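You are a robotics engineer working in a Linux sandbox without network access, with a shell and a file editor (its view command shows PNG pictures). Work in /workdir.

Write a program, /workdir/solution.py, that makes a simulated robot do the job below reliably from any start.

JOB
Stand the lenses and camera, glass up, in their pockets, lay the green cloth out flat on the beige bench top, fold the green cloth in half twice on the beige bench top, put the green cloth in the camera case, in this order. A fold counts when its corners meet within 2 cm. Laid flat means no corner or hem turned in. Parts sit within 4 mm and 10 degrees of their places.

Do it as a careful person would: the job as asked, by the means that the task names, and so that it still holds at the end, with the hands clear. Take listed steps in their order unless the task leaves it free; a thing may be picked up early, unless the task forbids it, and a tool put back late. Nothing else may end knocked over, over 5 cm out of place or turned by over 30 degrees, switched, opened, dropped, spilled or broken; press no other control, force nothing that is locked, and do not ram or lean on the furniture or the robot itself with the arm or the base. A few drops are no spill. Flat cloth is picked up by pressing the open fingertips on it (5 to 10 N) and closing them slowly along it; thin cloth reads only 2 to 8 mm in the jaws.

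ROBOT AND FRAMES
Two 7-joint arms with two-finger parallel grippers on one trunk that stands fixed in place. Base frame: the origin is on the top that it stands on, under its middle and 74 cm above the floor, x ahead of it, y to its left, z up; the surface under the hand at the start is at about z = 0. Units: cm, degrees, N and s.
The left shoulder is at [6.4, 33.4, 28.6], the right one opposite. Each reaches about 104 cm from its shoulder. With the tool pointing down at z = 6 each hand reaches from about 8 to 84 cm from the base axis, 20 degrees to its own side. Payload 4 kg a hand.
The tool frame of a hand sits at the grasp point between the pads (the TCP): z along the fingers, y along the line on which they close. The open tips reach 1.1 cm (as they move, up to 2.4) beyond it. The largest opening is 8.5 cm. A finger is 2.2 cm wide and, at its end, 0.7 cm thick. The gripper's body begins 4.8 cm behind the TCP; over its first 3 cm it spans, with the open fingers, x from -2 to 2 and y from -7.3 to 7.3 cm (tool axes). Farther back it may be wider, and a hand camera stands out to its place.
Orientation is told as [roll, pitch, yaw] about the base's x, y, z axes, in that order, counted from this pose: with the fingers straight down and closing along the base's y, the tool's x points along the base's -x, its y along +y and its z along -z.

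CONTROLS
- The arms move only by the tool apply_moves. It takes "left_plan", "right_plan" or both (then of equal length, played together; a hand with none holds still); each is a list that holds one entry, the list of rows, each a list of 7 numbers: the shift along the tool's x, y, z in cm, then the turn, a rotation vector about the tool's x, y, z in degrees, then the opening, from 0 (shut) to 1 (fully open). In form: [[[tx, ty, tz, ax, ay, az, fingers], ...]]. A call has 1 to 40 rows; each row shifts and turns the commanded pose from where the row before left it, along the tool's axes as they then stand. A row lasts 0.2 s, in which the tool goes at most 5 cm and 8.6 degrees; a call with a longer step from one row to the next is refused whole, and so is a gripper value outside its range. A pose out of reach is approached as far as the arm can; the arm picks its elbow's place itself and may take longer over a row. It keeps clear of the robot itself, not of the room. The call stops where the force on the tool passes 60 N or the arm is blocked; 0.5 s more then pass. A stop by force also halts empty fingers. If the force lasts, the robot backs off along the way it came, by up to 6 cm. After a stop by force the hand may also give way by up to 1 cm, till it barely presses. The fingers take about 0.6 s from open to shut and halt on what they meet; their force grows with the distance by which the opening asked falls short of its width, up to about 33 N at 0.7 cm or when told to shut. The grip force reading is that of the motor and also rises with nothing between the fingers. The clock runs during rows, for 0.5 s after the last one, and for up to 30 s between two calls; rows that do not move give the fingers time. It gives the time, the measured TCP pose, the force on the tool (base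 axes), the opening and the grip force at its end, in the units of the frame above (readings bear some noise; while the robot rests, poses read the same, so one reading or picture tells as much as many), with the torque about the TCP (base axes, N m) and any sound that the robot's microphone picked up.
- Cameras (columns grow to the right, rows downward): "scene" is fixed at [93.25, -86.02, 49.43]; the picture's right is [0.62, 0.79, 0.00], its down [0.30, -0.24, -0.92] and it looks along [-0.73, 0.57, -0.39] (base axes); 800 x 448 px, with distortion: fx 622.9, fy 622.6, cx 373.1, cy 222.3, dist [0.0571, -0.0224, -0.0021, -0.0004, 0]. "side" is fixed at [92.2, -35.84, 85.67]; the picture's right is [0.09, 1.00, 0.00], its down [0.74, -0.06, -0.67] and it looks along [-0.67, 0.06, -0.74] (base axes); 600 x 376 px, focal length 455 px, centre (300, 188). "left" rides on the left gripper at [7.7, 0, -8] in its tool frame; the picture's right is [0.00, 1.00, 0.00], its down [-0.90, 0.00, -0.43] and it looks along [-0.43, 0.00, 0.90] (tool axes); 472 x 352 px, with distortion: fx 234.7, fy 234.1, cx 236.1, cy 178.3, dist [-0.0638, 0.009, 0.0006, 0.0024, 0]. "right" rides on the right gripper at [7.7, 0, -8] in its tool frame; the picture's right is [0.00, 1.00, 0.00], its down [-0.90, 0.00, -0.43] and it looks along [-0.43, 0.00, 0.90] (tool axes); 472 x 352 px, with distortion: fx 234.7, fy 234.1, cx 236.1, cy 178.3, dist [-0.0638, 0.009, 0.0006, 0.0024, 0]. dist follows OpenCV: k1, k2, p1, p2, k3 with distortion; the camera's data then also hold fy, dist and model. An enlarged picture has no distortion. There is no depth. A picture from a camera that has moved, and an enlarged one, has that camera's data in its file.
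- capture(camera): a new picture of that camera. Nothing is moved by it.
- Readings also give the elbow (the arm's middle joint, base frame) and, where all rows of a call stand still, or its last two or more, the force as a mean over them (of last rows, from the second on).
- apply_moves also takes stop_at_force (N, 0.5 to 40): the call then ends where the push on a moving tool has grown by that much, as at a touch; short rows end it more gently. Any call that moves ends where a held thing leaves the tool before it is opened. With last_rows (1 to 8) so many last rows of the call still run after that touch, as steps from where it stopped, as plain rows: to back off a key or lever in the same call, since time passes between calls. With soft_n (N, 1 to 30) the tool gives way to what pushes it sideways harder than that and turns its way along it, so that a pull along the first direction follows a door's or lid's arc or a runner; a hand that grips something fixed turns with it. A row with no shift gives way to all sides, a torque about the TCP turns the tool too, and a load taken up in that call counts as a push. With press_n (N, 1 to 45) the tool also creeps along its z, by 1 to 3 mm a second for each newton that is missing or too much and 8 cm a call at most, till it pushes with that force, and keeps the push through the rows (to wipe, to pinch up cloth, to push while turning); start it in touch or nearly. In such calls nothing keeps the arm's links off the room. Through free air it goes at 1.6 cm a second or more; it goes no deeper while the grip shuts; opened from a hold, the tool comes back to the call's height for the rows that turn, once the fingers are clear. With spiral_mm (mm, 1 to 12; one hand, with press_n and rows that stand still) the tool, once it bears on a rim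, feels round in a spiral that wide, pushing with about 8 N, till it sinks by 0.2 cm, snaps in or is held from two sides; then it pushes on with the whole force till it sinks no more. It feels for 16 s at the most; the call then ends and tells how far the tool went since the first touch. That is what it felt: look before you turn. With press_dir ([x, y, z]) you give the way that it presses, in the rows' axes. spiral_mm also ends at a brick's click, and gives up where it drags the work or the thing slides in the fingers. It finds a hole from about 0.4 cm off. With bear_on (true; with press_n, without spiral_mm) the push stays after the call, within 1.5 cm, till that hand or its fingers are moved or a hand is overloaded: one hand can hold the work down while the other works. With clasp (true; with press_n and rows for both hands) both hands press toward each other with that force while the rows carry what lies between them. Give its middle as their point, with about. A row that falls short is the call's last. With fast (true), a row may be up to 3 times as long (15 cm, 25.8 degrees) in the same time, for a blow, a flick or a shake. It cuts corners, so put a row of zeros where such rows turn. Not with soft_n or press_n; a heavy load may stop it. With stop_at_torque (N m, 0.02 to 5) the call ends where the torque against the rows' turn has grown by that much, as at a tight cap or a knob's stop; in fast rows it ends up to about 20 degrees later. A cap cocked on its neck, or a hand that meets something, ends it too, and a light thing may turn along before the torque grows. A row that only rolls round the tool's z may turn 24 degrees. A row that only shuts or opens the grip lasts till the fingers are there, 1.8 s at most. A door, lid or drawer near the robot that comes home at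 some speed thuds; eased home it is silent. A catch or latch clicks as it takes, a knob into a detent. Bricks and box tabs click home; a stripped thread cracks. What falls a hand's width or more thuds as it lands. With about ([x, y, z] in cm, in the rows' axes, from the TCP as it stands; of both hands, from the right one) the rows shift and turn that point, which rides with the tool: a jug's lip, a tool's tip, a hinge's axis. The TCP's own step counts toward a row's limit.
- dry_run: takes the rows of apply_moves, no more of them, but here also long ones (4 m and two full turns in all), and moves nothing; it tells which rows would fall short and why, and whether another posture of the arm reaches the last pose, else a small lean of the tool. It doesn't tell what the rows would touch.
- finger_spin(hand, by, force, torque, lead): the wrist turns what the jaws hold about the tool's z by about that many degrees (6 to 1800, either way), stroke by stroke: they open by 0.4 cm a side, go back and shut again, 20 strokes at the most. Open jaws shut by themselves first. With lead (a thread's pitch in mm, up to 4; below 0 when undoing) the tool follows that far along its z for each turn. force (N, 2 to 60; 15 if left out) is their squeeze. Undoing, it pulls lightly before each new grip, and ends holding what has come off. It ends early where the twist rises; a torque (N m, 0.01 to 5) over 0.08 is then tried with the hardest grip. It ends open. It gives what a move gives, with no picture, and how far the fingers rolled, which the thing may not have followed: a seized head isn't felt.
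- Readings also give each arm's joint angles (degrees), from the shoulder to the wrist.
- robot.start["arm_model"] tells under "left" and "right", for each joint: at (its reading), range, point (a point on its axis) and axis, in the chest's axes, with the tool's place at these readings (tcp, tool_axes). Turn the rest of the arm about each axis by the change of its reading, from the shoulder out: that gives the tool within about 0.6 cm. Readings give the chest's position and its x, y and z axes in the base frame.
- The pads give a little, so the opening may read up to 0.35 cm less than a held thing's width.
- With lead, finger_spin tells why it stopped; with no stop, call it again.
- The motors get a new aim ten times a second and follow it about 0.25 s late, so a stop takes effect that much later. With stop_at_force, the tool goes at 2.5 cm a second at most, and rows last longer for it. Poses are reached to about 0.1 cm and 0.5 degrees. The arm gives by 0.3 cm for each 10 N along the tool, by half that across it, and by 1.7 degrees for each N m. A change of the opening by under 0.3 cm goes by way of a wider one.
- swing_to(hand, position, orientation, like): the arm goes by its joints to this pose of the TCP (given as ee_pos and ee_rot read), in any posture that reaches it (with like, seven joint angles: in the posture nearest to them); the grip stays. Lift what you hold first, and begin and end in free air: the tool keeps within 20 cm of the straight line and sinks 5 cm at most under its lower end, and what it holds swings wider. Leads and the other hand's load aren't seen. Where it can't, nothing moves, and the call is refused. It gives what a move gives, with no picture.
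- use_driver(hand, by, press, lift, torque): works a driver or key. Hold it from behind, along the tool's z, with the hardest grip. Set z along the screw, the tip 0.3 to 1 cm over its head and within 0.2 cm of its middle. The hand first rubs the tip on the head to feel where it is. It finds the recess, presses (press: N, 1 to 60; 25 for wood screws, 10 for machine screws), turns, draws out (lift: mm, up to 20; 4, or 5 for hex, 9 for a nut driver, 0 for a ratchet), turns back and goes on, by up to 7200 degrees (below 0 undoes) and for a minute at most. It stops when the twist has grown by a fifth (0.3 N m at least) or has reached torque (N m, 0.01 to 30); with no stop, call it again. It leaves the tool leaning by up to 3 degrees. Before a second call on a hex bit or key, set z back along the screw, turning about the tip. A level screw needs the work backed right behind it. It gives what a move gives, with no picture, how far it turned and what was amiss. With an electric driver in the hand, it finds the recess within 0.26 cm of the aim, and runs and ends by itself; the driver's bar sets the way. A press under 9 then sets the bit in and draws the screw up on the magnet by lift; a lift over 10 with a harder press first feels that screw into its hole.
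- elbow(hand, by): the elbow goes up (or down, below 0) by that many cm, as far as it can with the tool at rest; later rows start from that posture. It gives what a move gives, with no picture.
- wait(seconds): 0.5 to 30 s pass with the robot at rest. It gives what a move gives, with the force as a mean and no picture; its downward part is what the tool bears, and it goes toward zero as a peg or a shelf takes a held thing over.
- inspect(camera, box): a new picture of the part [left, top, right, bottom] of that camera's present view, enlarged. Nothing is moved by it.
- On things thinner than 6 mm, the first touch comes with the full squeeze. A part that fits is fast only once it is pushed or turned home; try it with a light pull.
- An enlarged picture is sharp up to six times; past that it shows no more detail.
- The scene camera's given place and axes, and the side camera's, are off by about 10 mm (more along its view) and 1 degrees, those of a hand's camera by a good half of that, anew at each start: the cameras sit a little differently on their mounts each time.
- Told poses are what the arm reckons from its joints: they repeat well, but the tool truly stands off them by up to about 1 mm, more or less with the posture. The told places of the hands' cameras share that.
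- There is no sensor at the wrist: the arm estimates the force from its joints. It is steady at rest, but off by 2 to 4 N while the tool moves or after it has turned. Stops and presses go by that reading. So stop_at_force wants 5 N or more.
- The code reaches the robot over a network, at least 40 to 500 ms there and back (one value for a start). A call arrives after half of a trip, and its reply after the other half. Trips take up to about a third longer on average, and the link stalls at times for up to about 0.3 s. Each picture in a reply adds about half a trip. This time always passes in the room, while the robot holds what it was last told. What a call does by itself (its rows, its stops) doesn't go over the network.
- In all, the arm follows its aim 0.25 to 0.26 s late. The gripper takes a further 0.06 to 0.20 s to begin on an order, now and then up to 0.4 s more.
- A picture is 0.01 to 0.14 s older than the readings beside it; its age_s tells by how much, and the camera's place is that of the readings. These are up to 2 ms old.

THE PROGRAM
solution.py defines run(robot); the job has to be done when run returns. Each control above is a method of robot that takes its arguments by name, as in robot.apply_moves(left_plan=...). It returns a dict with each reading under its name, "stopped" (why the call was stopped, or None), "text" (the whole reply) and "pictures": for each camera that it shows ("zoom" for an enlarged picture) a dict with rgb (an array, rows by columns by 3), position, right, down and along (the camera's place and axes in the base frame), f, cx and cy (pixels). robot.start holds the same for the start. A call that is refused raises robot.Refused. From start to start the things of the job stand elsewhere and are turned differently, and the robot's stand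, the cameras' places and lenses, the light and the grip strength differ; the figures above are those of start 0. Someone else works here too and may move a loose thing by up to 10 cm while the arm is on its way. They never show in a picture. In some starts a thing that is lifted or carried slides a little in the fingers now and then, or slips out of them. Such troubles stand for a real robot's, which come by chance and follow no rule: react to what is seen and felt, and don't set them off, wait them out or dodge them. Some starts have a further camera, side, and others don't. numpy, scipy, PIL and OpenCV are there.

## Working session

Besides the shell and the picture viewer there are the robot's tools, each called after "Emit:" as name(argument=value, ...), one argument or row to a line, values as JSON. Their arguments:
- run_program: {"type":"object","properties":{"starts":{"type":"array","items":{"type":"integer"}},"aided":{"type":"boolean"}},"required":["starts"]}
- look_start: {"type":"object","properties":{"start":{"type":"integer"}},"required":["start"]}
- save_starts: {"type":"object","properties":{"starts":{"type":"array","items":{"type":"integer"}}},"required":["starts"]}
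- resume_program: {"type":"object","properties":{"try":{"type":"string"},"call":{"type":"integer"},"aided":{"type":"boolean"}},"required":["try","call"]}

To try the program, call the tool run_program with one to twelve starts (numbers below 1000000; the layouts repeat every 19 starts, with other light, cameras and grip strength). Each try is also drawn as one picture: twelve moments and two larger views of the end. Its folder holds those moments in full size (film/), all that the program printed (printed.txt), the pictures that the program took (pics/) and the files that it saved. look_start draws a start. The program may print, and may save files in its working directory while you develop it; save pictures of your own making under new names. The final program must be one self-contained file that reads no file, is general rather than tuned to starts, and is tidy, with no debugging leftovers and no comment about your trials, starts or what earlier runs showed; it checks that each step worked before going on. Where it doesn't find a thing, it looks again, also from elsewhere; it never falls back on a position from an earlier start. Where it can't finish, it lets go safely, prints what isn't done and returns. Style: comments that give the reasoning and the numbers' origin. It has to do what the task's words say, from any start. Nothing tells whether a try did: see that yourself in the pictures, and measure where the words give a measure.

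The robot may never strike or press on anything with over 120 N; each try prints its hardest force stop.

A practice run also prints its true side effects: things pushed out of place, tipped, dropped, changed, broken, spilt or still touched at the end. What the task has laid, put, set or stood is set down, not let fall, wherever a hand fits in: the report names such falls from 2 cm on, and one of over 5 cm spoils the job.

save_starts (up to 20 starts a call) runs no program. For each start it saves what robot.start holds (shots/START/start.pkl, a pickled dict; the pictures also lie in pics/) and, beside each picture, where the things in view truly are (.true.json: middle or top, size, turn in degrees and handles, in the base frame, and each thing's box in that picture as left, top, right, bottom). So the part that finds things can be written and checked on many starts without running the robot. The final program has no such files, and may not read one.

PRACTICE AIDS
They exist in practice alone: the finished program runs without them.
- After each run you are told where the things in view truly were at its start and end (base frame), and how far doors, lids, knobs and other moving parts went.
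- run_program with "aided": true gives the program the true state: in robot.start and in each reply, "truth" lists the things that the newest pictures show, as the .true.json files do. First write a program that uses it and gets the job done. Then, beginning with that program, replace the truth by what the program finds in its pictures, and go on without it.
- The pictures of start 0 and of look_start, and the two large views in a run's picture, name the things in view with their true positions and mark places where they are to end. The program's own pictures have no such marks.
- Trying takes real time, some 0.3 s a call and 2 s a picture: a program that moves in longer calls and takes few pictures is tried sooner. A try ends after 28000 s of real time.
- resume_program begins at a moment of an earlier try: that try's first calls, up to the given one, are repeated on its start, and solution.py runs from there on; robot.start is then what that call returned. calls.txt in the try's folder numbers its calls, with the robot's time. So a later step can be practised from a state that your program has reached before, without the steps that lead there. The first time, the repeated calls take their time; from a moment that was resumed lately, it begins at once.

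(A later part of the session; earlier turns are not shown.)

```bash
cd /workdir; cat src/g_pinch.py src/h_cloth.py
```

```text
# ---------------------------------------------------------------- holding the cloth

# The fingers come down opening cm apart on a line with the bearing way, and meet at spot. At an
# edge the outer one is lower by drop, to reach the bench beside the cloth. route lists the places
# that they are to be carried through, each with the turn (degrees) that they have made by then.
Pinch = collections.namedtuple("Pinch", "spot way opening at_edge drop route upright", defaults=(False,))
HOVER = 5.0
# What the shut fingers read: up to 0.03 cm on nothing, up to 0.13 on a fringe that would slip out,
# 0.15 to 0.21 on two layers, 0.24 to 0.32 on four, and about 1 if the outer layer is wedged across
# them, which leaves the inner one loose.
ANYTHING, TWO_LAYERS, FOUR_LAYERS = (0.04, FULL_OPENING), (0.135, 0.7), (0.225, 0.45)


def edge_pinch(place, inward, bite, route=(), drop=0.13):
    """One finger holds the cloth down, bite cm inside its edge; the other sweeps the edge up to it."""
    return Pinch(place + bite * heading(inward), inward, bite + 1.4, True, drop, route)


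def ridge_pinch(spot, across, opening):
    """Both fingers stand on the cloth and push up a ridge between them."""
    return Pinch(spot, across, opening, False, 0.0, ())


class Fingers:
    """Pinches the cloth, carries it and lets it go."""

    def __init__(self, scene):
        self.scene, self.rig = scene, scene.rig

    def tip(self, hand):
        p, axes = self.rig.pose(hand)
        return p + tip_reach(0) * axes[:, 2]

    def holds(self, hand, widths=ANYTHING):
        rig = self.rig
        return rig.opening[hand] == 0 and widths[0] < rig.width(hand) < widths[1] and rig.squeeze(hand) > 1

    def poses(self, hand, pinch, relief):
        """Costs and poses for touching down, the cheapest first. The tool may only tilt about the
        line on which it closes, so that both fingers touch."""
        way = heading(pinch.way)
        middle = pinch.spot - pinch.at_edge * pinch.opening / 2 * way
        roll = turn(heading(pinch.way - 90), np.degrees(pinch.drop / pinch.opening))
        options = []
        for flip, tilt in itertools.product((90, -90), [0] if pinch.upright else range(-48, 49, 4)):
            axes = roll @ turn(way, tilt) @ tool_axes(pinch.way + flip)
            p = middle - axes @ (-np.clip(5 * axes[2, 0], -0.7, 0.7), 0, tip_reach(pinch.opening))
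            p[2] = self.scene.case.height(middle) - axes[2, 2] * tip_reach(pinch.opening) + 1.1 * abs(axes[2, 0])
            load = max(strain(hand, p + up * UP, axes) for up in (0, HOVER))
            later = 0
            for place, turned in pinch.route if load < 1.3 else ():
                pose = easy_pose(hand, place, turn(UP, turned) @ axes, pinch.way + turned)
                later = max(later, strain(hand, *pose))
                # A last joint that has to go the long way round would wring the cloth.
                if abs(unwound(hand, *pose)[1] - unwound(hand, p, axes)[1] - turned) > 180:
                    later = 3
            points = posed(hand_skin(round(pinch.opening, 1)), (p, axes))
            blocked = relief.room(points, 0.4) < -0.3 or relief.cramped(points)
            cost = 300 * max(load - 0.97, 0) + 150 * max(later - 0.97, 0) + 2 * load + tilt ** 2 / (20 if pinch.at_edge else 40) + 200 * blocked
            options.append((cost, (p, axes)))
        return sorted(options, key=lambda option: option[0])

    def plan(self, pinches):
        """The cost of these pinches, and poses for them that keep the two hands apart."""
        rig, relief = self.rig, self.scene.relief()
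        options = []
        for hand in HANDS:
            if hand in pinches:
                pinch = pinches[hand]
                follow = pinch.at_edge * pinch.opening / 2 * heading(pinch.way)
                options.append([(cost, (p, axes), arm_balls(hand, p + follow, axes, pinch.opening))
                                for cost, (p, axes) in self.poses(hand, pinch, relief)[:36]])
            else:
                options.append([(0, rig.pose(hand), arm_balls(hand, *rig.pose(hand), rig.width(hand)))])
        cost, left, right = min(((left[0] + right[0] + 20 * max(3 - clearance(left[2], right[2]), 0), left[1], right[1])
                                 for left, right in itertools.product(*options)), key=lambda pair: pair[0])
        return cost, {"left": left, "right": right}

    def approach(self, outline, pinches):
        """Brings each hand named over its pinch; gives the poses, set right by a close look."""
        cost, poses = self.plan(pinches)
        print("take", pinches, cost, [lean_and_yaw(poses[hand][1]) for hand in pinches])
        if cost > 70 * len(pinches):
            raise Trouble("the cloth can't be reached there")
        for hand in sorted(pinches, reverse=True):
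            p, axes = poses[hand]
            self.scene.travel(hand, (p + HOVER * UP, axes), round(pinches[hand].opening, 1), other_stays=True)
            poses[hand] = p + outline.shift_in(self.rig.look(hand), pinches[hand].spot), axes
        return poses

    def take(self, outline, pinches, widths=TWO_LAYERS):
        """Pinches the cloth with each hand named. A hand whose fingers don't read between these
        widths tries again."""
        poses = self.approach(outline, pinches)
        for roll in (3, -3, 3, -3):
            self.close(pinches, self.touch_down(pinches, poses))
            pinches = {hand: pinch for hand, pinch in pinches.items() if not self.holds(hand, widths)}
            if not pinches:
                return
            for hand, pinch in pinches.items():
                p, axes = poses[hand]
                pinches[hand] = pinch._replace(opening=pinch.opening + 0.7)  # a longer stretch buckles sooner
                if pinch.at_edge:  # by turns harder on the bench and on the cloth
                    poses[hand] = p + 0.35 * heading(pinch.way), turn(heading(pinch.way - 90), roll) @ axes
                elif self.holds(hand):  # the ridge stands, and is made a little higher
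                    poses[hand], pinches[hand] = raised(self.rig.pose(hand), -0.7), pinch._replace(opening=3.5)
        self.rig.move({hand: [(*raised(self.rig.pose(hand), up), 4.0) for up in (0, 6)] for hand in pinches})
        raise Trouble("the fingers get no firm hold of the cloth")

    def touch_down(self, pinches, poses):
        """Sets the open fingertips down at these poses. Gives what each hand reads for a push of 8 N."""
        rig = self.rig
        rig.glide({hand: [(*raised(poses[hand], up), pinch.opening) for up in (0.7 + 1.8 * pinch.at_edge, 0.7)]
                   for hand, pinch in pinches.items()}, speed=10, rest=1)
        pushes = {hand: 8 + float(np.clip(rig.force(hand)[2], -2.5, 5)) for hand in pinches}  # nothing is touched yet
        for hand in pinches:
            rig.move({hand: [rig.pose(hand)]}, rest=5, press_n=pushes[hand], press_dir=(-poses[hand][1][2]).tolist())
        return pushes

    def sweep(self, pinches, pushes, by=FULL_OPENING):
        """Closes the fingers by that much along the bench; those of both hands at once, since the cloth
        follows the first to close."""
        rig, paths = self.rig, {}
        for hand, pinch in pinches.items():
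            p, axes = rig.pose(hand)
            before, after = rig.opening[hand], max(rig.opening[hand] - by, 0)
            # The tool backs off as the closing tips advance, and at an edge it follows the outer finger.
            paths[hand] = [(p + pinch.at_edge * (before - after) / 2 * heading(pinch.way)
                            - (tip_reach(after) - tip_reach(before)) * axes[:, 2], axes, after)]
        rig.move(paths, speed=3, rest=1, press_n=float(np.mean([pushes[hand] for hand in pinches])),
                 press_dir=unit(-sum(rig.pose(hand)[1][2] for hand in pinches)).tolist())

    def close(self, pinches, pushes):
        """Shuts the fingers on what they sweep up, and lifts them off the bench."""
        self.sweep(pinches, pushes)
        for hand in pinches:
            self.tighten(hand)
        self.rig.move({hand: [raised(self.rig.pose(hand), 1.2)] for hand in pinches}, speed=3)
        for hand in pinches:
            print("pinch", hand, self.rig.width(hand), self.rig.squeeze(hand), self.tip(hand))

    def tighten(self, hand):
        """Only a first touch under 0.6 cm comes with the full squeeze, so a weak grip is made anew."""
        rig = self.rig
        for up in (0.15, 0.25, 0.25):
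            if rig.squeeze(hand) < 14 or rig.width(hand) > FOUR_LAYERS[1] and up < 0.2:
                print("regrip", rig.width(hand), rig.squeeze(hand))
                rig.move({hand: [(*raised(rig.pose(hand), up), opening) for opening in (rig.width(hand) + 0.4, 0.0)]},
                         rest=1)

    def carry(self, ways, speed=15, **options):
        """Takes each hand named through its list of steps, each the arguments of easy_pose."""
        self.rig.glide({hand: [easy_pose(hand, np.array(tip, float), *more) for tip, *more in way]
                        for hand, way in ways.items()}, speed=speed, **options)
        if not all(map(self.holds, ways)):
            raise Trouble("the cloth has slipped out")

    def release(self, hands, onward, smooth=False):
        """Opens the fingers and goes on by onward, which tips the pinched end over and outward.
        With smooth, the trailing finger goes as far again, low enough to stroke it flat."""
        rig = self.rig
        rig.move({hand: [(*rig.pose(hand), 4.0)] for hand in hands}, speed=10, rest=1)
        ways = {}
        for hand in hands:
            steps = ((1, -0.5), (1.4, -1), (2, -1), (2, 9)) if smooth else ((1, 0.3), (1, 9))
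            ways[hand] = [easy_pose(hand, self.tip(hand) + far * onward + up * UP, rig.pose(hand)[1])
                          for far, up in steps]
            ways[hand][1:-1] = [raised(pose, 0.2 - posed(hand_skin(4.0), pose)[:, 2].min()) for pose in ways[hand][1:-1]]
        rig.move(ways, speed=12)


# ---------------------------------------------------------------- spreading and folding the cloth

CLOTH = 35.1  # its side, measured lying flat
NEAR_LEFT, NEAR_RIGHT, FAR_RIGHT, FAR_LEFT = range(4)
UNTIDY, FLAT, HALVED, QUARTERED, PACKED = range(5)


class Folding:
    """Lays the cloth flat, folds it twice and puts it in the case.

    All of it is done by one move: hang the cloth in front of the bench and draw it in over the
    edge. What hangs is pulled straight by its own weight, so nothing can turn under."""

    CORNER_BITE, HEM_BITE, R1, R2, T_BITE, T_DROP, SWERVE, ROUNDS, RIGHT_YAW = 2.4, 2.2, 3.5, 6.5, 3.0, 0.3, -50, 14, 135

    def __init__(self, scene):
        self.scene, self.rig, self.fingers = scene, scene.rig, Fingers(scene)
        # The work is done to the right of the board, where both arms reach.
        self.board_y = scene.case.board.to_base([0, Case.BOARD[0][1], 0])[1]
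        self.left_y = min(self.board_y - 3.5, -17)
        self.middle = np.array([25, scene.case.origin[1] - 60, 0])  # where to look first
        self.edge_x = None
        self.stage = UNTIDY

    def run(self):
        """Looks at the cloth and does the step that is due, over and over."""
        tries = 0  # at this stage; after two, the cloth is shaken out afresh
        for _ in range(self.ROUNDS):
            try:
                self.put_down()
                self.edge_x = self.edge_x or self.find_edge()
                outline = self.survey()
                stage = self.judge(outline)
                tries, self.stage = 1 + tries * (stage == self.stage), stage
                if stage == PACKED:
                    return
                if stage > UNTIDY and tries < 3:
                    (self.halve, self.quarter, self.pack)[stage - FLAT](outline)
                elif self.nearly_flat(outline) and tries < 3:
                    self.lay_again(outline)
                else:
                    self.stage, tries = UNTIDY, 0
                    self.shake_out(outline)
            except Trouble as trouble:
                print(f"Looking again: {trouble}.")

    def find_edge(self):
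        self.make_room()
        for x, y in ((50, -20), (58, -12), (44, -26)):
            spot = np.array([x, self.left_y + y, 0])
            edge_x = front_edge(self.scene.look_at("right", spot, 44), spot[1])
            if edge_x:
                return edge_x
        raise Trouble("the bench's front edge isn't to be seen")

    def make_room(self):
        self.scene.travel("left", (np.array([40, max(self.left_y, self.middle[1]) + 32, 30]), tool_axes(150)))

    def see(self, hand, middle, distance):
        """The outline in a picture from above that is about square to the bench, or None."""
        twist = wrap(180 - easy_yaw(hand, middle)) if hand == "right" else 0
        view = self.scene.look_at(hand, middle, distance, twist=twist)
        rim = cloth_rim(view)
        return None if rim is None else Outline(view, rim, self.scene.case.height(Outline(view, rim).middle) + 0.15)

    def survey(self):
        """The whole outline, wherever on the bench the cloth is."""
        distance = (47, 40, 30, 30)[self.stage]
        for first in [self.middle] + [np.array([35, self.board_y + y, 0]) for y in (-20, -50, 10)]:
            self.middle = first
            for _ in range(3):
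                self.make_room()
                outline = self.see("right", self.middle - (1.5, 0, 0), distance)
                distance = 47
                if outline is None:
                    break
                off, self.middle = length(outline.middle - self.middle), outline.middle
                if not outline.cut_off and off < 6:
                    return outline
        raise Trouble("the cloth isn't to be seen")

    def judge(self, outline):
        """The stage that the outline shows: the next one, still the same, or else UNTIDY."""
        corners, gaps = outline.corners()
        sides = length(corners - np.roll(corners, -1, axis=0))
        on_bench = corners[:, 0].max() < self.edge_x + 0.7 and corners[:, 1].max() < self.board_y + 0.5
        # Its top is up to 1.5 cm over the floor, so at the wall it shows 0.6 cm beyond it.
        in_case = within(self.scene.case.to_own(outline.points), *Case.BAY, 0.6).all()
        for stage in (self.stage + 1, self.stage):
            # Corners that miss each other by the 2 cm allowed add 1 cm across the fold and 2 cm along it.
            wanted, slack = {UNTIDY: (0, 0), FLAT: (35.3, 1.3), HALVED: ((35.5, 17.4), (1.7, 1.4)),
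                             QUARTERED: (18.1, 1.5), PACKED: (18.1, 1.8)}[stage]
            if (np.all(abs(sides.reshape(2, 2) - wanted) < slack) and (in_case if stage == PACKED else on_bench)
                    and max(*gaps, outline.waviness(corners)) < (1.3 if stage == FLAT else 1.8)):
                return stage
        return UNTIDY

    def nearly_flat(self, outline):
        """Whether the far hem lies straight from corner to corner."""
        corners, gaps = outline.corners()
        return (outline.area > 0.7 * CLOTH ** 2 and gaps[[FAR_LEFT, FAR_RIGHT]].max() < 2
                and abs(length(corners[FAR_LEFT] - corners[FAR_RIGHT]) - CLOTH) < 1.7)

    def routes(self, tips, hang, end, swerve=0, over=0):
        """For each hand the places that its fingertips pass from tips on, each with the bearing in
        which the cloth is to trail: straight up, so that nothing is dragged askew; out, till after
        three steps it hangs, hang cm long, in front of the bench; and in, till the left one is at end.
        The way bends by swerve degrees at its end, and passes over something over cm high."""
        line = at_height(tips[1] - tips[0], 0)
        skew = wrap(bearing(line) + 90)
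        x, y, z = end
        aside = 0.08 * swerve  # so that the hand on the inside of the curve doesn't back up
        lifted = at_height(tips[0], min(hang + 4, 20))
        out = np.array([self.edge_x + 5, y + aside, hang + 4 + over])
        steps = [(lifted, skew), ((lifted + out) / 2, skew / 2), (out, 0),
                 (at_height(out, min(0.45 * hang, 12) + over), 0), ((self.edge_x, out[1], 5 + over), 0)]
        if swerve:
            steps += [((x - 1, out[1], 3.5), 0), ((x - 2, y + 0.8 * aside, 3.2), swerve / 3),
                      ((x - 1.6, y + 0.4 * aside, 3.0), swerve / 1.5), (end, swerve)]
        else:
            steps += [((x + 6, y, 3.5 + over), 0), ((x + 3, y, z + 1.2), 0), (end, 0)]
        return {hand: [(left + k * length(line) * heading(trail - 90), trail) for left, trail in steps]
                for k, hand in enumerate(HANDS)}

    def draw_in(self, outline, pinches, widths, *way):
        """Makes these pinches, the left hand's first, and takes the cloth along the routes for that
        way. Both hands move as one piece and lean only as the cloth can bend: it keeps any shear."""
        fingers = self.fingers
        routes = self.routes([pinch.spot for pinch in pinches], *way)
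        fingers.take(outline, {
            hand: pinch._replace(route=[(place, trail - route[0][1]) for place, trail in (*route[:3:2], route[-1])])
            for pinch, (hand, route) in zip(pinches, routes.items())}, widths)
        ways = {hand: [(place, turn(UP, trail - route[0][1]) @ self.rig.pose(hand)[1], trail) for place, trail in route]
                for hand, route in self.routes(list(map(fingers.tip, HANDS)), *way).items()}
        fingers.carry({hand: steps[:1] for hand, steps in ways.items()}, speed=12, rest=1)
        self.hanging()
        fingers.carry({hand: steps[1:3] for hand, steps in ways.items()}, rest=2)
        self.hanging()
        fingers.carry({hand: steps[3:] for hand, steps in ways.items()})

    def hang_out(self, yaws, hang, span):
        """Hangs what the hands hold in front of the bench, with the tools at these yaws, and pulls it
        taut, to this span at most."""
        fingers = self.fingers
        self.follow(list(map(fingers.tip, HANDS)), yaws, hang, slice(3), rest=2)
        self.rig.move({"right": [easy_pose("right", fingers.tip("left") - (0, span, 0), tool_axes(yaws[1]))]},
                      speed=2.5, stop_at_force=10)
        print("stretched", length(fingers.tip("right") - fingers.tip("left")))
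        self.hanging()

    def follow(self, tips, yaws, hang, steps, **options):
        """Takes the hands, with the tools at these yaws, through some steps of the way to corner_goal."""
        routes = self.routes(tips, hang, self.corner_goal("left"))
        self.fingers.carry({hand: [(place, tool_axes(yaw + trail)) for place, trail in routes[hand][steps]]
                            for yaw, hand in zip(yaws, HANDS)}, **options)

    def untwisted_yaw(self):
        """Either hem of the left corner may be the one that leads to the right hand. It leaves the fingers
        at one side, so it slackens when that side is turned toward the right hand."""
        tip, pulls = self.fingers.tip("left"), {}
        for yaw in (225, 135):
            self.fingers.carry({"left": [(tip, tool_axes(yaw))]}, rest=3)
            pulls[yaw] = self.rig.force("right")[1]
        print("pulls", pulls, self.rig.force("left"))
        return 225 if pulls[225] < pulls[135] else 45

    def hanging(self):
        pass

    def take_first(self, hand, outline, pinches):
        """Makes the first of these pinches that the hand can get at, a little askew if need be."""
        for wanted in pinches:
            edge = wanted.spot - wanted.at_edge * (wanted.opening - 1.4) * heading(wanted.way)
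            options = [wanted._replace(spot=edge + turn(UP, off) @ (wanted.spot - edge), way=wanted.way + off)
                       for off in (0, 20, -20, 40, -40)]
            costs = [abs(pinch.way - wanted.way) / 4 + self.fingers.plan({hand: pinch})[0] for pinch in options]
            if min(costs) < 60 and edge[0] < self.edge_x - 1:
                return self.fingers.take(outline, {hand: options[np.argmin(costs)]})
        raise Trouble("the cloth can't be got at")

    def shake_out(self, outline):
        """Gets two neighbouring corners into the hands and lays the cloth out.

        Hung from a point of its hem, its lowest point is a corner. Hung from both, its lowest point
        is a neighbour of that corner."""
        fingers = self.fingers
        tips = sorted(outline.tips(), key=lambda tip: tip.angle / 10 - length(tip.place - outline.middle)
                      - 0.3 * tip.place[0])
        pinches = [edge_pinch(tip.place, tip.inward, 3.0) for tip in tips if tip.place[1] < self.board_y - 3]
        if outline.area > min(450, 0.8 * np.prod(cv2.minAreaRect(outline.points[:, :2].astype(np.float32))[1])):
            # It lies spread or folded. A low ridge takes the top layer alone; and it is made well
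            # off a corner, since hung from two opposite ones, the others hang together.
            hems = [outline.beside(tip.place, along) for along in (12, -12)
                    for tip in sorted(tips, key=lambda tip: tip.place @ heading(135))]
            pinches = [ridge_pinch(hem.place + 4 * heading(hem.inward), hem.inward + 90, 3.2) for hem in hems]
        pinches += [ridge_pinch((outline.middle + tip.place) / 2, 90, 5.0) for tip in tips]
        # Should it hang over the edge, a pinch close to it could let it slide off.
        self.take_first("right", outline, sorted(pinches, key=lambda pinch: pinch.spot[0] > self.edge_x - 7))

        tail, outline = self.trail()
        self.take_first("left", outline, [edge_pinch(tail.place, tail.inward, self.CORNER_BITE + 0.2)])
        self.hang_out((180, 150), 31, 40)
        self.follow([fingers.tip("left"), fingers.tip("right") + (0, 0.8, 0)], (180, 150), 31, slice(3, None))
        fingers.release(["right"], 2.5 * heading(180))

        self.middle = np.array([40, self.left_y - CLOTH / 2, 0])
        outline = self.see("right", self.middle + (2, -3, 0), 38)
        if outline is None:
            raise Trouble("the cloth isn't to be seen")
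        apex = max(outline.tips(180), key=lambda tip: tip.place[0] - tip.angle / 20)
        print("apex", apex, length(apex.place - fingers.tip("left")))
        if apex.angle > 125 or not 26 < length(apex.place - fingers.tip("left")) < CLOTH + 1:
            raise Trouble("the lowest point wasn't the next corner")
        self.take_first("right", outline, [edge_pinch(apex.place, apex.inward, self.CORNER_BITE,
                                                      [(self.corner_goal("right"), wrap(180 - apex.inward))])])
        self.hang_out((180, 90), CLOTH - 2, CLOTH - 1.4)
        left = fingers.tip("left")
        self.follow([left, left - (0, CLOTH - 3.4, 0)], (self.untwisted_yaw(), self.RIGHT_YAW), CLOTH - 2, slice(2, None))
        self.smooth_out()

    def trail(self):
        """Draws what the right hand holds over the bench's edge; gives its tail's tip and the outline."""
        fingers, y = self.fingers, self.left_y - 7
        start, axes = fingers.tip("right"), tool_axes(165)
        # It hangs up to 47 cm long, its corners up to 10 cm off the plumb line.
        out = self.edge_x + 11
        fingers.carry({"right": [((max(start[0], 34), start[1] + np.clip(y - start[1], -5, 5), 33), axes),
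                                 ((48, y, 49), axes), ((out, y, 48), axes)]}, speed=20, rest=2)
        self.hanging()
        fingers.carry({"right": [((out, y, 18), axes), ((33, y, 16), axes)]}, speed=20)
        self.middle = np.array([40, y - 5, 0])
        for z in (19, 25, 31):
            fingers.carry({"right": [((24, y - 14, z), axes)]})
            outline = self.see("left", np.array([46, y - 3, 0]), 34)
            if outline is not None:
                tail = max(outline.tips(180), key=lambda tip: tip.place @ heading(15) - tip.angle / 20)
                print("tail", tail)
                if tail.place[0] < self.edge_x - 5:
                    return tail, outline
        raise Trouble("the cloth's tail isn't to be seen")

    def corner_goal(self, hand):
        """Where a hand brings its corner for the cloth to lie 1.5 cm inside the bench's edge."""
        y = self.left_y - 2 - (hand == "right") * (CLOTH - 4)
        return np.array([self.edge_x - 1.5 - CLOTH + 1.6, y, 1.8])

    def smooth_out(self):
        self.fingers.release(HANDS, 2.5 * heading(180), smooth=True)
        self.middle = np.array([self.edge_x - 2 - CLOTH / 2, self.left_y - CLOTH / 2, 0])

    def lay_again(self, outline):
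        """Lays the cloth out by its far hem, which the last laying left straight."""
        corners, gaps = outline.corners()
        hem = corners[FAR_RIGHT] - corners[FAR_LEFT]
        # The fingers keep off a corner or side that is turned in, or they would crease it so.
        insets = 1.8 + np.maximum(1.4 * gaps - 0.7, 0) + max(CLOTH - 0.7 - length(hem), 0)
        pinches = [edge_pinch(outline.beside(corners[k] + side * insets[k] * unit(hem)).place, bearing(hem) - 90,
                              self.HEM_BITE) for k, side in ((FAR_LEFT, 1), (FAR_RIGHT, -1))]
        self.draw_in(outline, pinches, TWO_LAYERS, CLOTH - self.HEM_BITE - 1,
                     (self.edge_x - 1.5 - CLOTH + self.HEM_BITE, self.left_y - insets[FAR_LEFT], 1.8))
        self.smooth_out()

    def fold(self, outline, sides, pivot, opening, widths, end_x, swerve=0):
        """Lifts the line between the middles of these two sides, the left hand's first. Both halves
        then hang from it, corner to corner, and are laid down together.

        The cloth keeps the shear that it lies with, so the line is turned most of the way toward
        square to the sides, about the point that lies the share pivot along it."""
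        ends = sides.mean(axis=1)
        line = ends[1] - ends[0]
        across = unit((sides[:, 1] - sides[:, 0]).sum(axis=0))
        ends -= 0.7 * (line @ across) * np.outer((-pivot, 1 - pivot), across)
        along = unit(ends[1] - ends[0])
        pinches = [ridge_pinch(end + ((outline.beside(end).place - end) @ along + inset) * along, bearing(along) + 90, opening)
                   for end, inset in zip(ends, (2.2, -2.2))]
        self.draw_in(outline, pinches, widths, (CLOTH - opening) / 2, (end_x, self.left_y - 1.5, 1.8), swerve)
        self.middle = at_height(sum(map(self.fingers.tip, HANDS)) / 2 + (CLOTH / 4 - opening / 2) * heading(swerve), 0)
        self.fingers.release(HANDS, (2 + opening / 7) * heading(180 + swerve))

    def halve(self, outline):
        sides = outline.corners()[0][[[NEAR_LEFT, FAR_LEFT], [NEAR_RIGHT, FAR_RIGHT]], :]
        self.fold(outline, sides, 0.5, self.R1, TWO_LAYERS, self.edge_x - 14, self.SWERVE)

    def quarter(self, outline):
        sides = outline.corners()[0][[[NEAR_RIGHT, NEAR_LEFT], [FAR_RIGHT, FAR_LEFT]], :]
        self.fold(outline, sides, 1.0, self.R2, FOUR_LAYERS, self.edge_x - 18)

    def pack(self, outline):
        """Lifts the folded cloth by its last fold and draws it into the case over the rim."""
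        scene = self.scene
        scene.measure_case("left")
        bay = scene.case.to_base([*np.mean(Case.BAY, axis=0), Case.BAY_Z])
        left, right = outline.corners()[0][:2]
        half = length(right - left) / 2 - 2.1
        pinches = [edge_pinch(outline.beside((left + right) / 2 + side * half * unit(left - right)).place,
                              bearing(right - left) + 90, self.T_BITE, drop=self.T_DROP) for side in (1, -1)]
        self.draw_in(outline, pinches, FOUR_LAYERS, CLOTH / 2 - 2, bay + (self.T_BITE - CLOTH / 4 - 0.6, half, 2), 0, 3)
        self.middle = at_height(bay, 0)
        self.fingers.release(HANDS, 0)

    def put_down(self):
        """If a step was broken off: takes an empty hand out of the way, brings what is still held over
        the work place, and lets go of it."""
        fingers, rig = self.fingers, self.rig
        tips = {hand: fingers.tip(hand) for hand in HANDS if fingers.holds(hand)}
        for hand in HANDS:
            if hand not in tips and (tips or fingers.tip(hand)[2] < 6):
                rig.move({hand: [(*easy_pose(hand, fingers.tip(hand) + (0, SIDE[hand] * aside, 6), rig.pose(hand)[1]), 4.0)
                                 for aside in (0, 10)]})
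        if tips and max(tip[2] for tip in tips.values()) > 3.5:
            x, y, z = np.max(list(tips.values()), axis=0)
            aside = min(self.left_y - (4 if len(tips) == 2 else 10) - y, 0)
            rig.move({hand: [easy_pose(hand, at_height(tip + (to_x - x, aside, 0), height), rig.pose(hand)[1])
                             for to_x, height in ((x, max(z, 8)), (32, max(z, 28)), (26, 3))]
                      for hand, tip in tips.items()}, speed=15)
        if tips:
            fingers.release(tips, 2.5 * heading(180))
```

```bash
cd /workdir; cat src/a_rig.py
```

```text
import collections
import functools
import itertools

import cv2
import numpy as np
from scipy import ndimage
from scipy.spatial.transform import Rotation

HANDS = ("left", "right")
SIDE = {"left": 1.0, "right": -1.0}
OTHER = {"left": "right", "right": "left"}
UP = np.array([0.0, 0.0, 1.0])
DOWN = np.diag([-1.0, 1.0, -1.0])  # the tool's axes at roll = pitch = yaw = 0


class Trouble(Exception):
    """A step did not work; whoever catches it looks again and retries."""


# ---------------------------------------------------------------- geometry

def unit(v):
    v = np.asarray(v, float)
    return v / np.maximum(np.linalg.norm(v, axis=-1, keepdims=True), 1e-9)


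def length(v):
    return np.linalg.norm(v, axis=-1)


def at_height(p, z):
    return np.array([p[0], p[1], z], float)


def heading(degrees):
    return np.array([np.cos(np.radians(degrees)), np.sin(np.radians(degrees)), 0.0])


def bearing(v):
    return float(np.degrees(np.arctan2(v[1], v[0])))


def wrap(degrees):
    return (degrees + 180.0) % 360.0 - 180.0


def turn(axis, degrees):
    return cv2.Rodrigues(unit(axis) * np.radians(degrees))[0]


def turn_between(a, b):
    """Rotation vector (degrees, in a's axes) that takes the axes a to the axes b."""
    return Rotation.from_matrix(a.T @ b).as_rotvec(degrees=True)


def tool_axes(yaw, lean=0.0, toward=0.0):
    """Fingers down at that yaw, then leant so that they point toward a bearing."""
    return turn(heading(toward - 90), lean) @ turn(UP, yaw) @ DOWN


def lean_and_yaw(axes):
    """Undoes tool_axes: the lean as a rotation vector, and the yaw, in degrees."""
    lean = unit(np.cross(-UP, axes[:, 2])) * np.degrees(np.arccos(np.clip(-axes[2, 2], -1, 1)))
    return lean, bearing(-(turn(lean, -length(lean)) @ axes)[:, 0])


# ---------------------------------------------------------------- the arms

# From arm_model: shoulder to elbow, elbow to wrist, wrist to TCP.
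UPPER_ARM, FOREARM, WRIST = 42.1, 31.4, 30.95


def shoulder(hand):
    return np.array([6.0, 33.0 * SIDE[hand], 28.6])


def posture(hand, p, axes):
    """Joint angles for a tool pose with the elbow straight up, or None if out of reach."""
    d = p - WRIST * axes[:, 2] - shoulder(hand)
    cos_elbow = (d @ d - UPPER_ARM ** 2 - FOREARM ** 2) / (2 * UPPER_ARM * FOREARM)
    if abs(cos_elbow) > 1:
        return None
    elbow = np.arccos(cos_elbow)
    swing = np.arctan2(d[1], d[0])
    lift = np.arctan2(np.hypot(d[0], d[1]), d[2]) - np.arctan2(
        FOREARM * np.sin(elbow), UPPER_ARM + FOREARM * cos_elbow)
    ca, sa, cb, sb = np.cos(swing), np.sin(swing), np.cos(lift + elbow), np.sin(lift + elbow)
    m = np.array([[ca * cb, sa * cb, -sb], [-sa, ca, 0], [ca * sb, sa * sb, cb]]) @ axes
    s = SIDE[hand]
    return np.degrees([-s * swing, lift, 0.0, elbow, s * np.arctan2(m[1, 2], m[0, 2]),
                       np.arccos(np.clip(m[2, 2], -1, 1)), s * np.arctan2(-m[2, 1], m[2, 0])])


def easy_yaw(hand, p):
    """The yaw that leaves the last joint in the middle of its range."""
    return bearing(np.asarray(p, float) - shoulder(hand)) + 180.0


def strain(hand, p, axes, bent_back=False):
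    """Under 1 the pose is comfortable. Beyond, a joint nears its end, and the arm answers
    that by throwing its elbow out, as far as the walls behind and beside the bench. The wrist is
    bent_back if the tool got there by tipping outward in the arm's own plane."""
    q = posture(hand, p, axes)
    if q is None:
        return 9.0
    if bent_back:
        q[4:] = 0, 61, 0  # as good as mid-range
    # Two arms' radii and the camera on the wrist want 19 cm from the other arm's column.
    gap = min(length((at - shoulder(OTHER[hand]))[:2]) for at in (p - WRIST * axes[:, 2],
                                                                  p - WRIST / 2 * axes[:, 2]))
    return max(abs(q[0]) / 95, (45 - q[1]) / 50, abs(q[3] - 80) / 58, abs(q[4]) / 110,
               abs(q[5] - 61) / 49, abs(q[6]) / 122, 1 + (19 - gap) / 20)


def unwound(hand, p, axes):
    """lean_and_yaw, with the yaw counted on from the one that is easiest on the last joint."""
    lean, yaw = lean_and_yaw(axes)
    middle = easy_yaw(hand, p - WRIST * axes[:, 2])
    return lean, middle + wrap(yaw - middle)


def between(hand, start, end, shares):
    """Poses on the straight way between two, turning the way round the last joint allows."""
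    leans, yaws = zip(unwound(hand, *start[:2]), unwound(hand, *end[:2]))
    poses = []
    for share in shares:
        lean = leans[0] + share * (leans[1] - leans[0])
        yaw = yaws[0] + share * (yaws[1] - yaws[0])
        poses.append((start[0] + share * (end[0] - start[0]),
                      turn(lean, length(lean)) @ turn(UP, yaw) @ DOWN))
    return poses


def tip_reach(opening):
    """How far the tips stand beyond the TCP: they swing on 5.7 cm links, from 1.1 to 2.4 cm."""
    return np.sqrt(5.7 ** 2 - (opening / 2 - 0.55) ** 2) - 3.27


def easy_pose(hand, tip, wanted, toward=None):
    """The pose with the shut fingertips at tip, leant from the wanted axes as little as
    comfortable reach allows: toward that bearing or back, else in the arm's own plane."""
    if toward is None:
        toward = bearing(tip - shoulder(hand))
    best = None
    for lean in np.arange(-55, 56, 2.5):
        axes = turn(heading(toward - 90), lean) @ wanted
        p = tip - tip_reach(0) * axes[:, 2]
        cost = max(strain(hand, p, axes), 0.92) + abs(lean) / 400
        if best is None or cost < best[0]:
            best = cost, p, axes
    return best[1:]


@functools.lru_cache(None)
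def hand_skin(opening):
    """Points on the pads, the fingers' backs and the balls of hand_balls, in the tool's axes."""
    middles, radii = hand_balls(np.zeros(3), np.eye(3), opening)
    spokes = unit(np.array(list(np.ndindex(3, 3, 3))) - 1)
    fingers = [(x * wide, s * (opening / 2 + out), tip_reach(opening) - back - more)
               for wide, out, back in ((1.1, 0, 0), (1.1, 0.75, 0), (0.8, 1.5, 0.8))
               for x in (-1, 0, 1) for s in (-1, 1) for more in (0, 1.5, 3)]
    return np.vstack([fingers, *(middles[:, None] + radii[:, None, None] * spokes)])


def hand_balls(p, axes, opening):
    """Middles and radii of balls that cover the hand behind its pads: links, knuckles, camera,
    the two boxes on the wrist, the body and the wrist joint."""
    balls = np.array([ball for s in (-1, 1) for ball in (
        (0, s * (opening / 2 + 1.3), tip_reach(opening) - 5.4, 1.9), (0, s * 5.2, -7.0, 2.1),
        (6.5, s * 3.0, -15.0, 2.3))] + [
        (8.2, 0, -9.3, 2.3), (-4.8, 0, -11.0, 2.2), (0, 0, -10.0, 4.0), (0, 0, -16.0, 4.3),
        (0, 0, -23.0, 4.5), (0, 0, -WRIST, 6.0)])
    return p + balls[:, :3] @ axes.T, balls[:, 3]


def arm_balls(hand, p, axes, opening):
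    """hand_balls and more of them along the arm. The robot keeps its links' axes 11 cm apart."""
    middles, radii = hand_balls(p, axes, opening)
    q = posture(hand, p, axes)
    if q is None:
        return middles, radii
    elbow = shoulder(hand) + UPPER_ARM * turn(heading(90 - SIDE[hand] * q[0]), q[1]) @ UP
    links = np.vstack([np.linspace(shoulder(hand), elbow, 10), np.linspace(elbow, middles[-1], 7)])
    return np.vstack([middles, links]), np.r_[radii, np.full(len(links), 5.5)]


def clearance(balls, others):
    return (length(balls[0][:, None] - others[0]) - balls[1][:, None] - others[1]).min()


# ---------------------------------------------------------------- pictures

# A hand camera's place, and its right, down and along as columns, in the tool's axes.
CAMERA_PLACE = np.array([7.7, 0.0, -8.0])
CAMERA_AXES = turn([0, 1, 0], -25.45) @ turn(UP, 90)


class View:
    """A hand camera's picture. mount is that camera's error (shift in cm, turn in degrees, both
    in its own axes); all its views share the array, so calibrating corrects the older ones too."""

    def __init__(self, picture, mount, tool, opening):
        self.tool, self.opening = tool, opening
        self.rgb = np.ascontiguousarray(picture["rgb"])
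        # For ratios of brightness; the 12 drowns the grain in the dark.
        self.smooth = cv2.GaussianBlur(self.rgb.astype(np.float32), (0, 0), 0.7) + 12
        self.mount = mount
        # Counted from the told pose of the tool, so that its error cancels when the tool goes there.
        self.told_eye = tool[0] + tool[1] @ CAMERA_PLACE
        self.told_axes = tool[1] @ CAMERA_AXES
        self.focal = np.array([picture["f"], picture.get("fy", picture["f"])], float)
        self.centre = np.array([picture["cx"], picture["cy"]]) - 0.5  # to count from a pixel's middle
        self.dist = np.array(picture.get("dist", np.zeros(5)), float)
        self.size = np.array(self.rgb.shape[1::-1])

    @property
    def eye(self):
        return self.told_eye + self.told_axes @ self.mount[:3]

    @property
    def axes(self):
        return self.told_axes @ turn(self.mount[3:], length(self.mount[3:]))

    def pixels(self, points):
        local = (np.asarray(points, float) - self.eye) @ self.axes
        xy = local[..., :2] / np.maximum(local[..., 2:], 1e-3)
        if self.dist.any():
            k1, k2, p1, p2, _ = self.dist
            x, y = xy[..., 0], xy[..., 1]
            r = np.minimum(x * x + y * y, 2.5)  # the polynomial folds back outside the picture
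            gain = 1 + k1 * r + k2 * r * r
            xy = np.stack([x * gain + 2 * p1 * x * y + p2 * (r + 2 * x * x),
                           y * gain + 2 * p2 * x * y + p1 * (r + 2 * y * y)], axis=-1)
        return xy * self.focal + self.centre

    def rays(self, pixels):
        xy = (np.asarray(pixels, float).reshape(-1, 1, 2) - self.centre) / self.focal
        xy = cv2.undistortPoints(xy, np.eye(3), self.dist).reshape(-1, 2)
        return unit(np.c_[xy, np.ones(len(xy))] @ self.axes.T)

    def on_plane(self, pixels, z):
        rays = self.rays(pixels)
        return self.eye + rays * ((z - self.eye[2]) / rays[:, 2:])

    def inside(self, pixels):
        return np.all((pixels >= 0) & (pixels <= self.size - 1), axis=-1)

    def bench_colour(self):
        """The colour of the pale things in the picture, mostly bench; it tells the colour cast."""
        total = self.smooth.sum(axis=2)
        pale = (np.ptp(self.smooth, axis=2) < 0.085 * total) & (total > np.percentile(total, 60))
        return np.median(self.smooth[pale], axis=0) if pale.sum() > 500 else np.full(3, total.mean() / 2.5)

    def cover(self, bodies):
        """A mask of the pixels that these convex bodies, each given by points, cover."""
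        mask = np.zeros(self.rgb.shape[:2], np.uint8)
        for points in bodies:
            hull = cv2.convexHull(np.clip(self.pixels(points), -2e4, 2e4).round().astype(np.int32))
            cv2.fillConvexPoly(mask, hull, 1)
        return mask

    def fingers(self):
        """A mask of the hand's own pads and links, with 0.1 cm to spare."""
        p, axes = self.tool
        gap, tip = self.opening / 2, tip_reach(self.opening) - 0.28  # as the pads show in pictures
        return self.cover(p + box_points(middle, half) @ axes.T for s in (-1, 1) for middle, half in (
            ((0, s * (gap + 0.4), tip - 1.9), (1.2, 0.5, 2.0)),
            ((0, s * (gap + 1.1), tip - 2.6), (0.9, 0.6, 2.2)),
            ((0, s * (gap + 1.6), tip - 6.2), (2.0, 1.8, 2.4))))

    def pad_outline(self):
        """Points and tangents on the three edges of each pad that stand against the background."""
        p, axes = self.tool
        gap, tip = self.opening / 2, tip_reach(self.opening) - 0.28
        edges = np.array([[(1.1, gap + 0.55, tip), (1.1, gap + 0.15, tip)],
                          [(0.55, gap - 0.04, tip), (-0.65, gap - 0.04, tip)],
                          [(-1.1, gap + 0.03, tip - 0.9), (-1.1, gap + 0.03, tip - 3.0)]])
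        points = [np.linspace(a, b, 10) for s in (-1, 1) for a, b in edges * (1, s, 1)]
        tangents = [-s * unit(b - a) for s in (-1, 1) for a, b in edges * (1, s, 1)]
        return p + np.vstack(points) @ axes.T, np.repeat(tangents, 10, axis=0) @ axes.T


# ---------------------------------------------------------------- the robot

FULL_OPENING = 8.5
ROW_SECONDS = 0.2


class Rig:
    """Moves in the base frame and pictures, on top of the robot's own calls."""

    def __init__(self, robot):
        self.robot = robot
        self.state = dict(robot.start)
        self.opening = {hand: min(self.width(hand), FULL_OPENING) for hand in HANDS}
        self.mount = {hand: np.zeros(6) for hand in HANDS}
        self.first_view = {hand: View(robot.start["pictures"][hand], self.mount[hand],
                                      self.pose(hand), self.width(hand)) for hand in HANDS}

    def call(self, name, **arguments):
        try:
            reply = getattr(self.robot, name)(**arguments)
        except self.robot.Refused as refusal:
            raise Trouble(f"{name} was refused: {refusal}") from None
        self.state.update(reply)
        return reply

    def pose(self, hand):
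        told = Rotation.from_euler("xyz", self.state[hand + "_ee_rot"], degrees=True)
        return np.array(self.state[hand + "_ee_pos"], float), told.as_matrix() @ DOWN

    def width(self, hand):
        return float(self.state[hand + "_width"])

    def squeeze(self, hand):
        return float(self.state[hand + "_gripper_force"])

    def force(self, hand):
        return np.array(self.state[hand + "_force"], float)

    def move(self, paths, speed=20.0, rest=0, **options):
        """Takes each hand named in paths through its list of (position, axes) or (position, axes,
        opening in cm), the hands in step, at up to speed cm/s. Tells why it stopped, or None."""
        now = {hand: (*self.pose(hand), self.opening[hand]) for hand in paths}
        rows = {hand: [] for hand in paths}
        for goals in zip(*paths.values()):
            goals = {hand: (*goal, now[hand][2])[:3] for hand, goal in zip(paths, goals)}
            count = 1
            for hand, goal in goals.items():
                way = between(hand, now[hand], goal, np.linspace(0, 1, 5))
                degrees = 4 * max(length(turn_between(a[1], b[1])) for a, b in zip(way, way[1:]))
                count = max(count, degrees / 8.0,  # a row may turn 8.6 degrees
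                            length(goal[0] - now[hand][0]) / (speed * ROW_SECONDS),
                            abs(goal[2] - now[hand][2]) / (speed * ROW_SECONDS))
            count = int(np.ceil(count))
            shares = np.arange(1, count + 1) / count
            for hand, goal in goals.items():
                p, axes, opening = now[hand]
                for share, (next_p, next_axes) in zip(shares, between(hand, now[hand], goal, shares)):
                    fingers = np.clip((opening + share * (goal[2] - opening)) / FULL_OPENING, 0, 1)
                    row = [*(axes.T @ (next_p - p)), *turn_between(axes, next_axes), fingers]
                    rows[hand].append([float(value) for value in row])
                    p, axes = next_p, next_axes
                now[hand] = goal
        for hand in paths:
            rows[hand] += [[0.0] * 6 + rows[hand][-1][6:]] * rest
            self.opening[hand] = now[hand][2]
        for first in range(0, len(rows[hand]), 40):
            plans = {hand + "_plan": [rows[hand][first:first + 40]] for hand in paths}
            stopped = self.call("apply_moves", **plans, **options)["stopped"]
            if stopped:
                return stopped
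        return None

    def glide(self, paths, **options):
        """A move on which nothing should be met or lost."""
        stopped = self.move(paths, **options)
        if stopped:
            raise Trouble(stopped)
        for hand, path in paths.items():  # the robot holds an arm back from the other without a word
            p, axes = self.pose(hand)
            if length(p - path[-1][0]) > 1.0 or length(turn_between(axes, path[-1][1])) > 5:
                raise Trouble(f"the {hand} hand fell short of its aim")

    def swing(self, hand, p, axes):
        angles = Rotation.from_matrix(axes @ DOWN).as_euler("xyz", degrees=True)
        self.call("swing_to", hand=hand, position=p.tolist(), orientation=angles.tolist(),
                  like=posture(hand, p, axes).tolist())

    def raise_elbow(self, hand):
        """Rows let the elbow drift sideways, toward the walls; this puts it back on top."""
        q = posture(hand, *self.pose(hand))
        if q is not None:
            top = shoulder(hand)[2] + UPPER_ARM * np.cos(np.radians(q[1]))
            sag = top - self.state[hand + "_elbow"][2]
            if sag > 1.0:
                self.call("elbow", hand=hand, by=float(sag + 1.0))

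    def look(self, hand, points=None):
        """A picture from that hand: the whole, or enlarged on these points."""
        p, axes = self.pose(hand)
        if points is None:
            picture = self.call("capture", camera=hand)["pictures"][hand]
        else:
            # The camera rides on the tool, so its first picture tells where a point of the
            # tool's frame shows.
            first = self.first_view[hand]
            pixels = first.pixels((np.asarray(points) - p) @ axes @ first.tool[1].T + first.tool[0])
            half = np.clip((np.ptp(pixels, axis=0) / first.size).max(), 1 / 6, 1) * first.size / 2
            middle = np.clip((pixels.min(axis=0) + pixels.max(axis=0)) / 2, half, first.size - half)
            box = [int(round(v)) for v in (*(middle - half), *(middle + half))]
            picture = self.call("inspect", camera=hand, box=box)["pictures"]["zoom"]
        return View(picture, self.mount[hand], (p, axes), self.width(hand))


def viewpoint(hand, target, distance, slant=0.0, toward=0.0, twist=0.0):
    """A comfortable tool pose whose camera sees target from that distance, as nearly as may be
    along a line slanted toward a bearing and with the last joint twisted that far."""
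    best = None
    wanted = tool_axes(0, slant, toward)[:, 2]
    outward = heading(bearing(target - shoulder(hand)))
    for give in np.linspace(-0.9, 0.9, 13):
        sight = unit(wanted + give * outward)
        for less in (1.0, 0.7, 0.4, 0.0):
            axes = tool_axes(easy_yaw(hand, target - (distance + 20) * sight) + less * twist,
                             np.degrees(np.arccos(-sight[2])), bearing(sight))
            # The part of the picture above the fingers has its middle 18 degrees off the tool's z.
            axes = axes @ turn([0, 1, 0], 18)
            p = target - distance * sight - axes @ CAMERA_PLACE
            cost = 20 * max(strain(hand, p, axes) - 0.95, 0) + abs(give) + 0.5 * (1 - less)
            if best is None or cost < best[0]:
                best = cost, p, axes
    return best[1:]


def box_points(middle, half):
    signs = np.array([[x, y, z] for x in (-1, 1) for y in (-1, 1) for z in (-1, 1)])
    return np.asarray(middle) + signs * half
```

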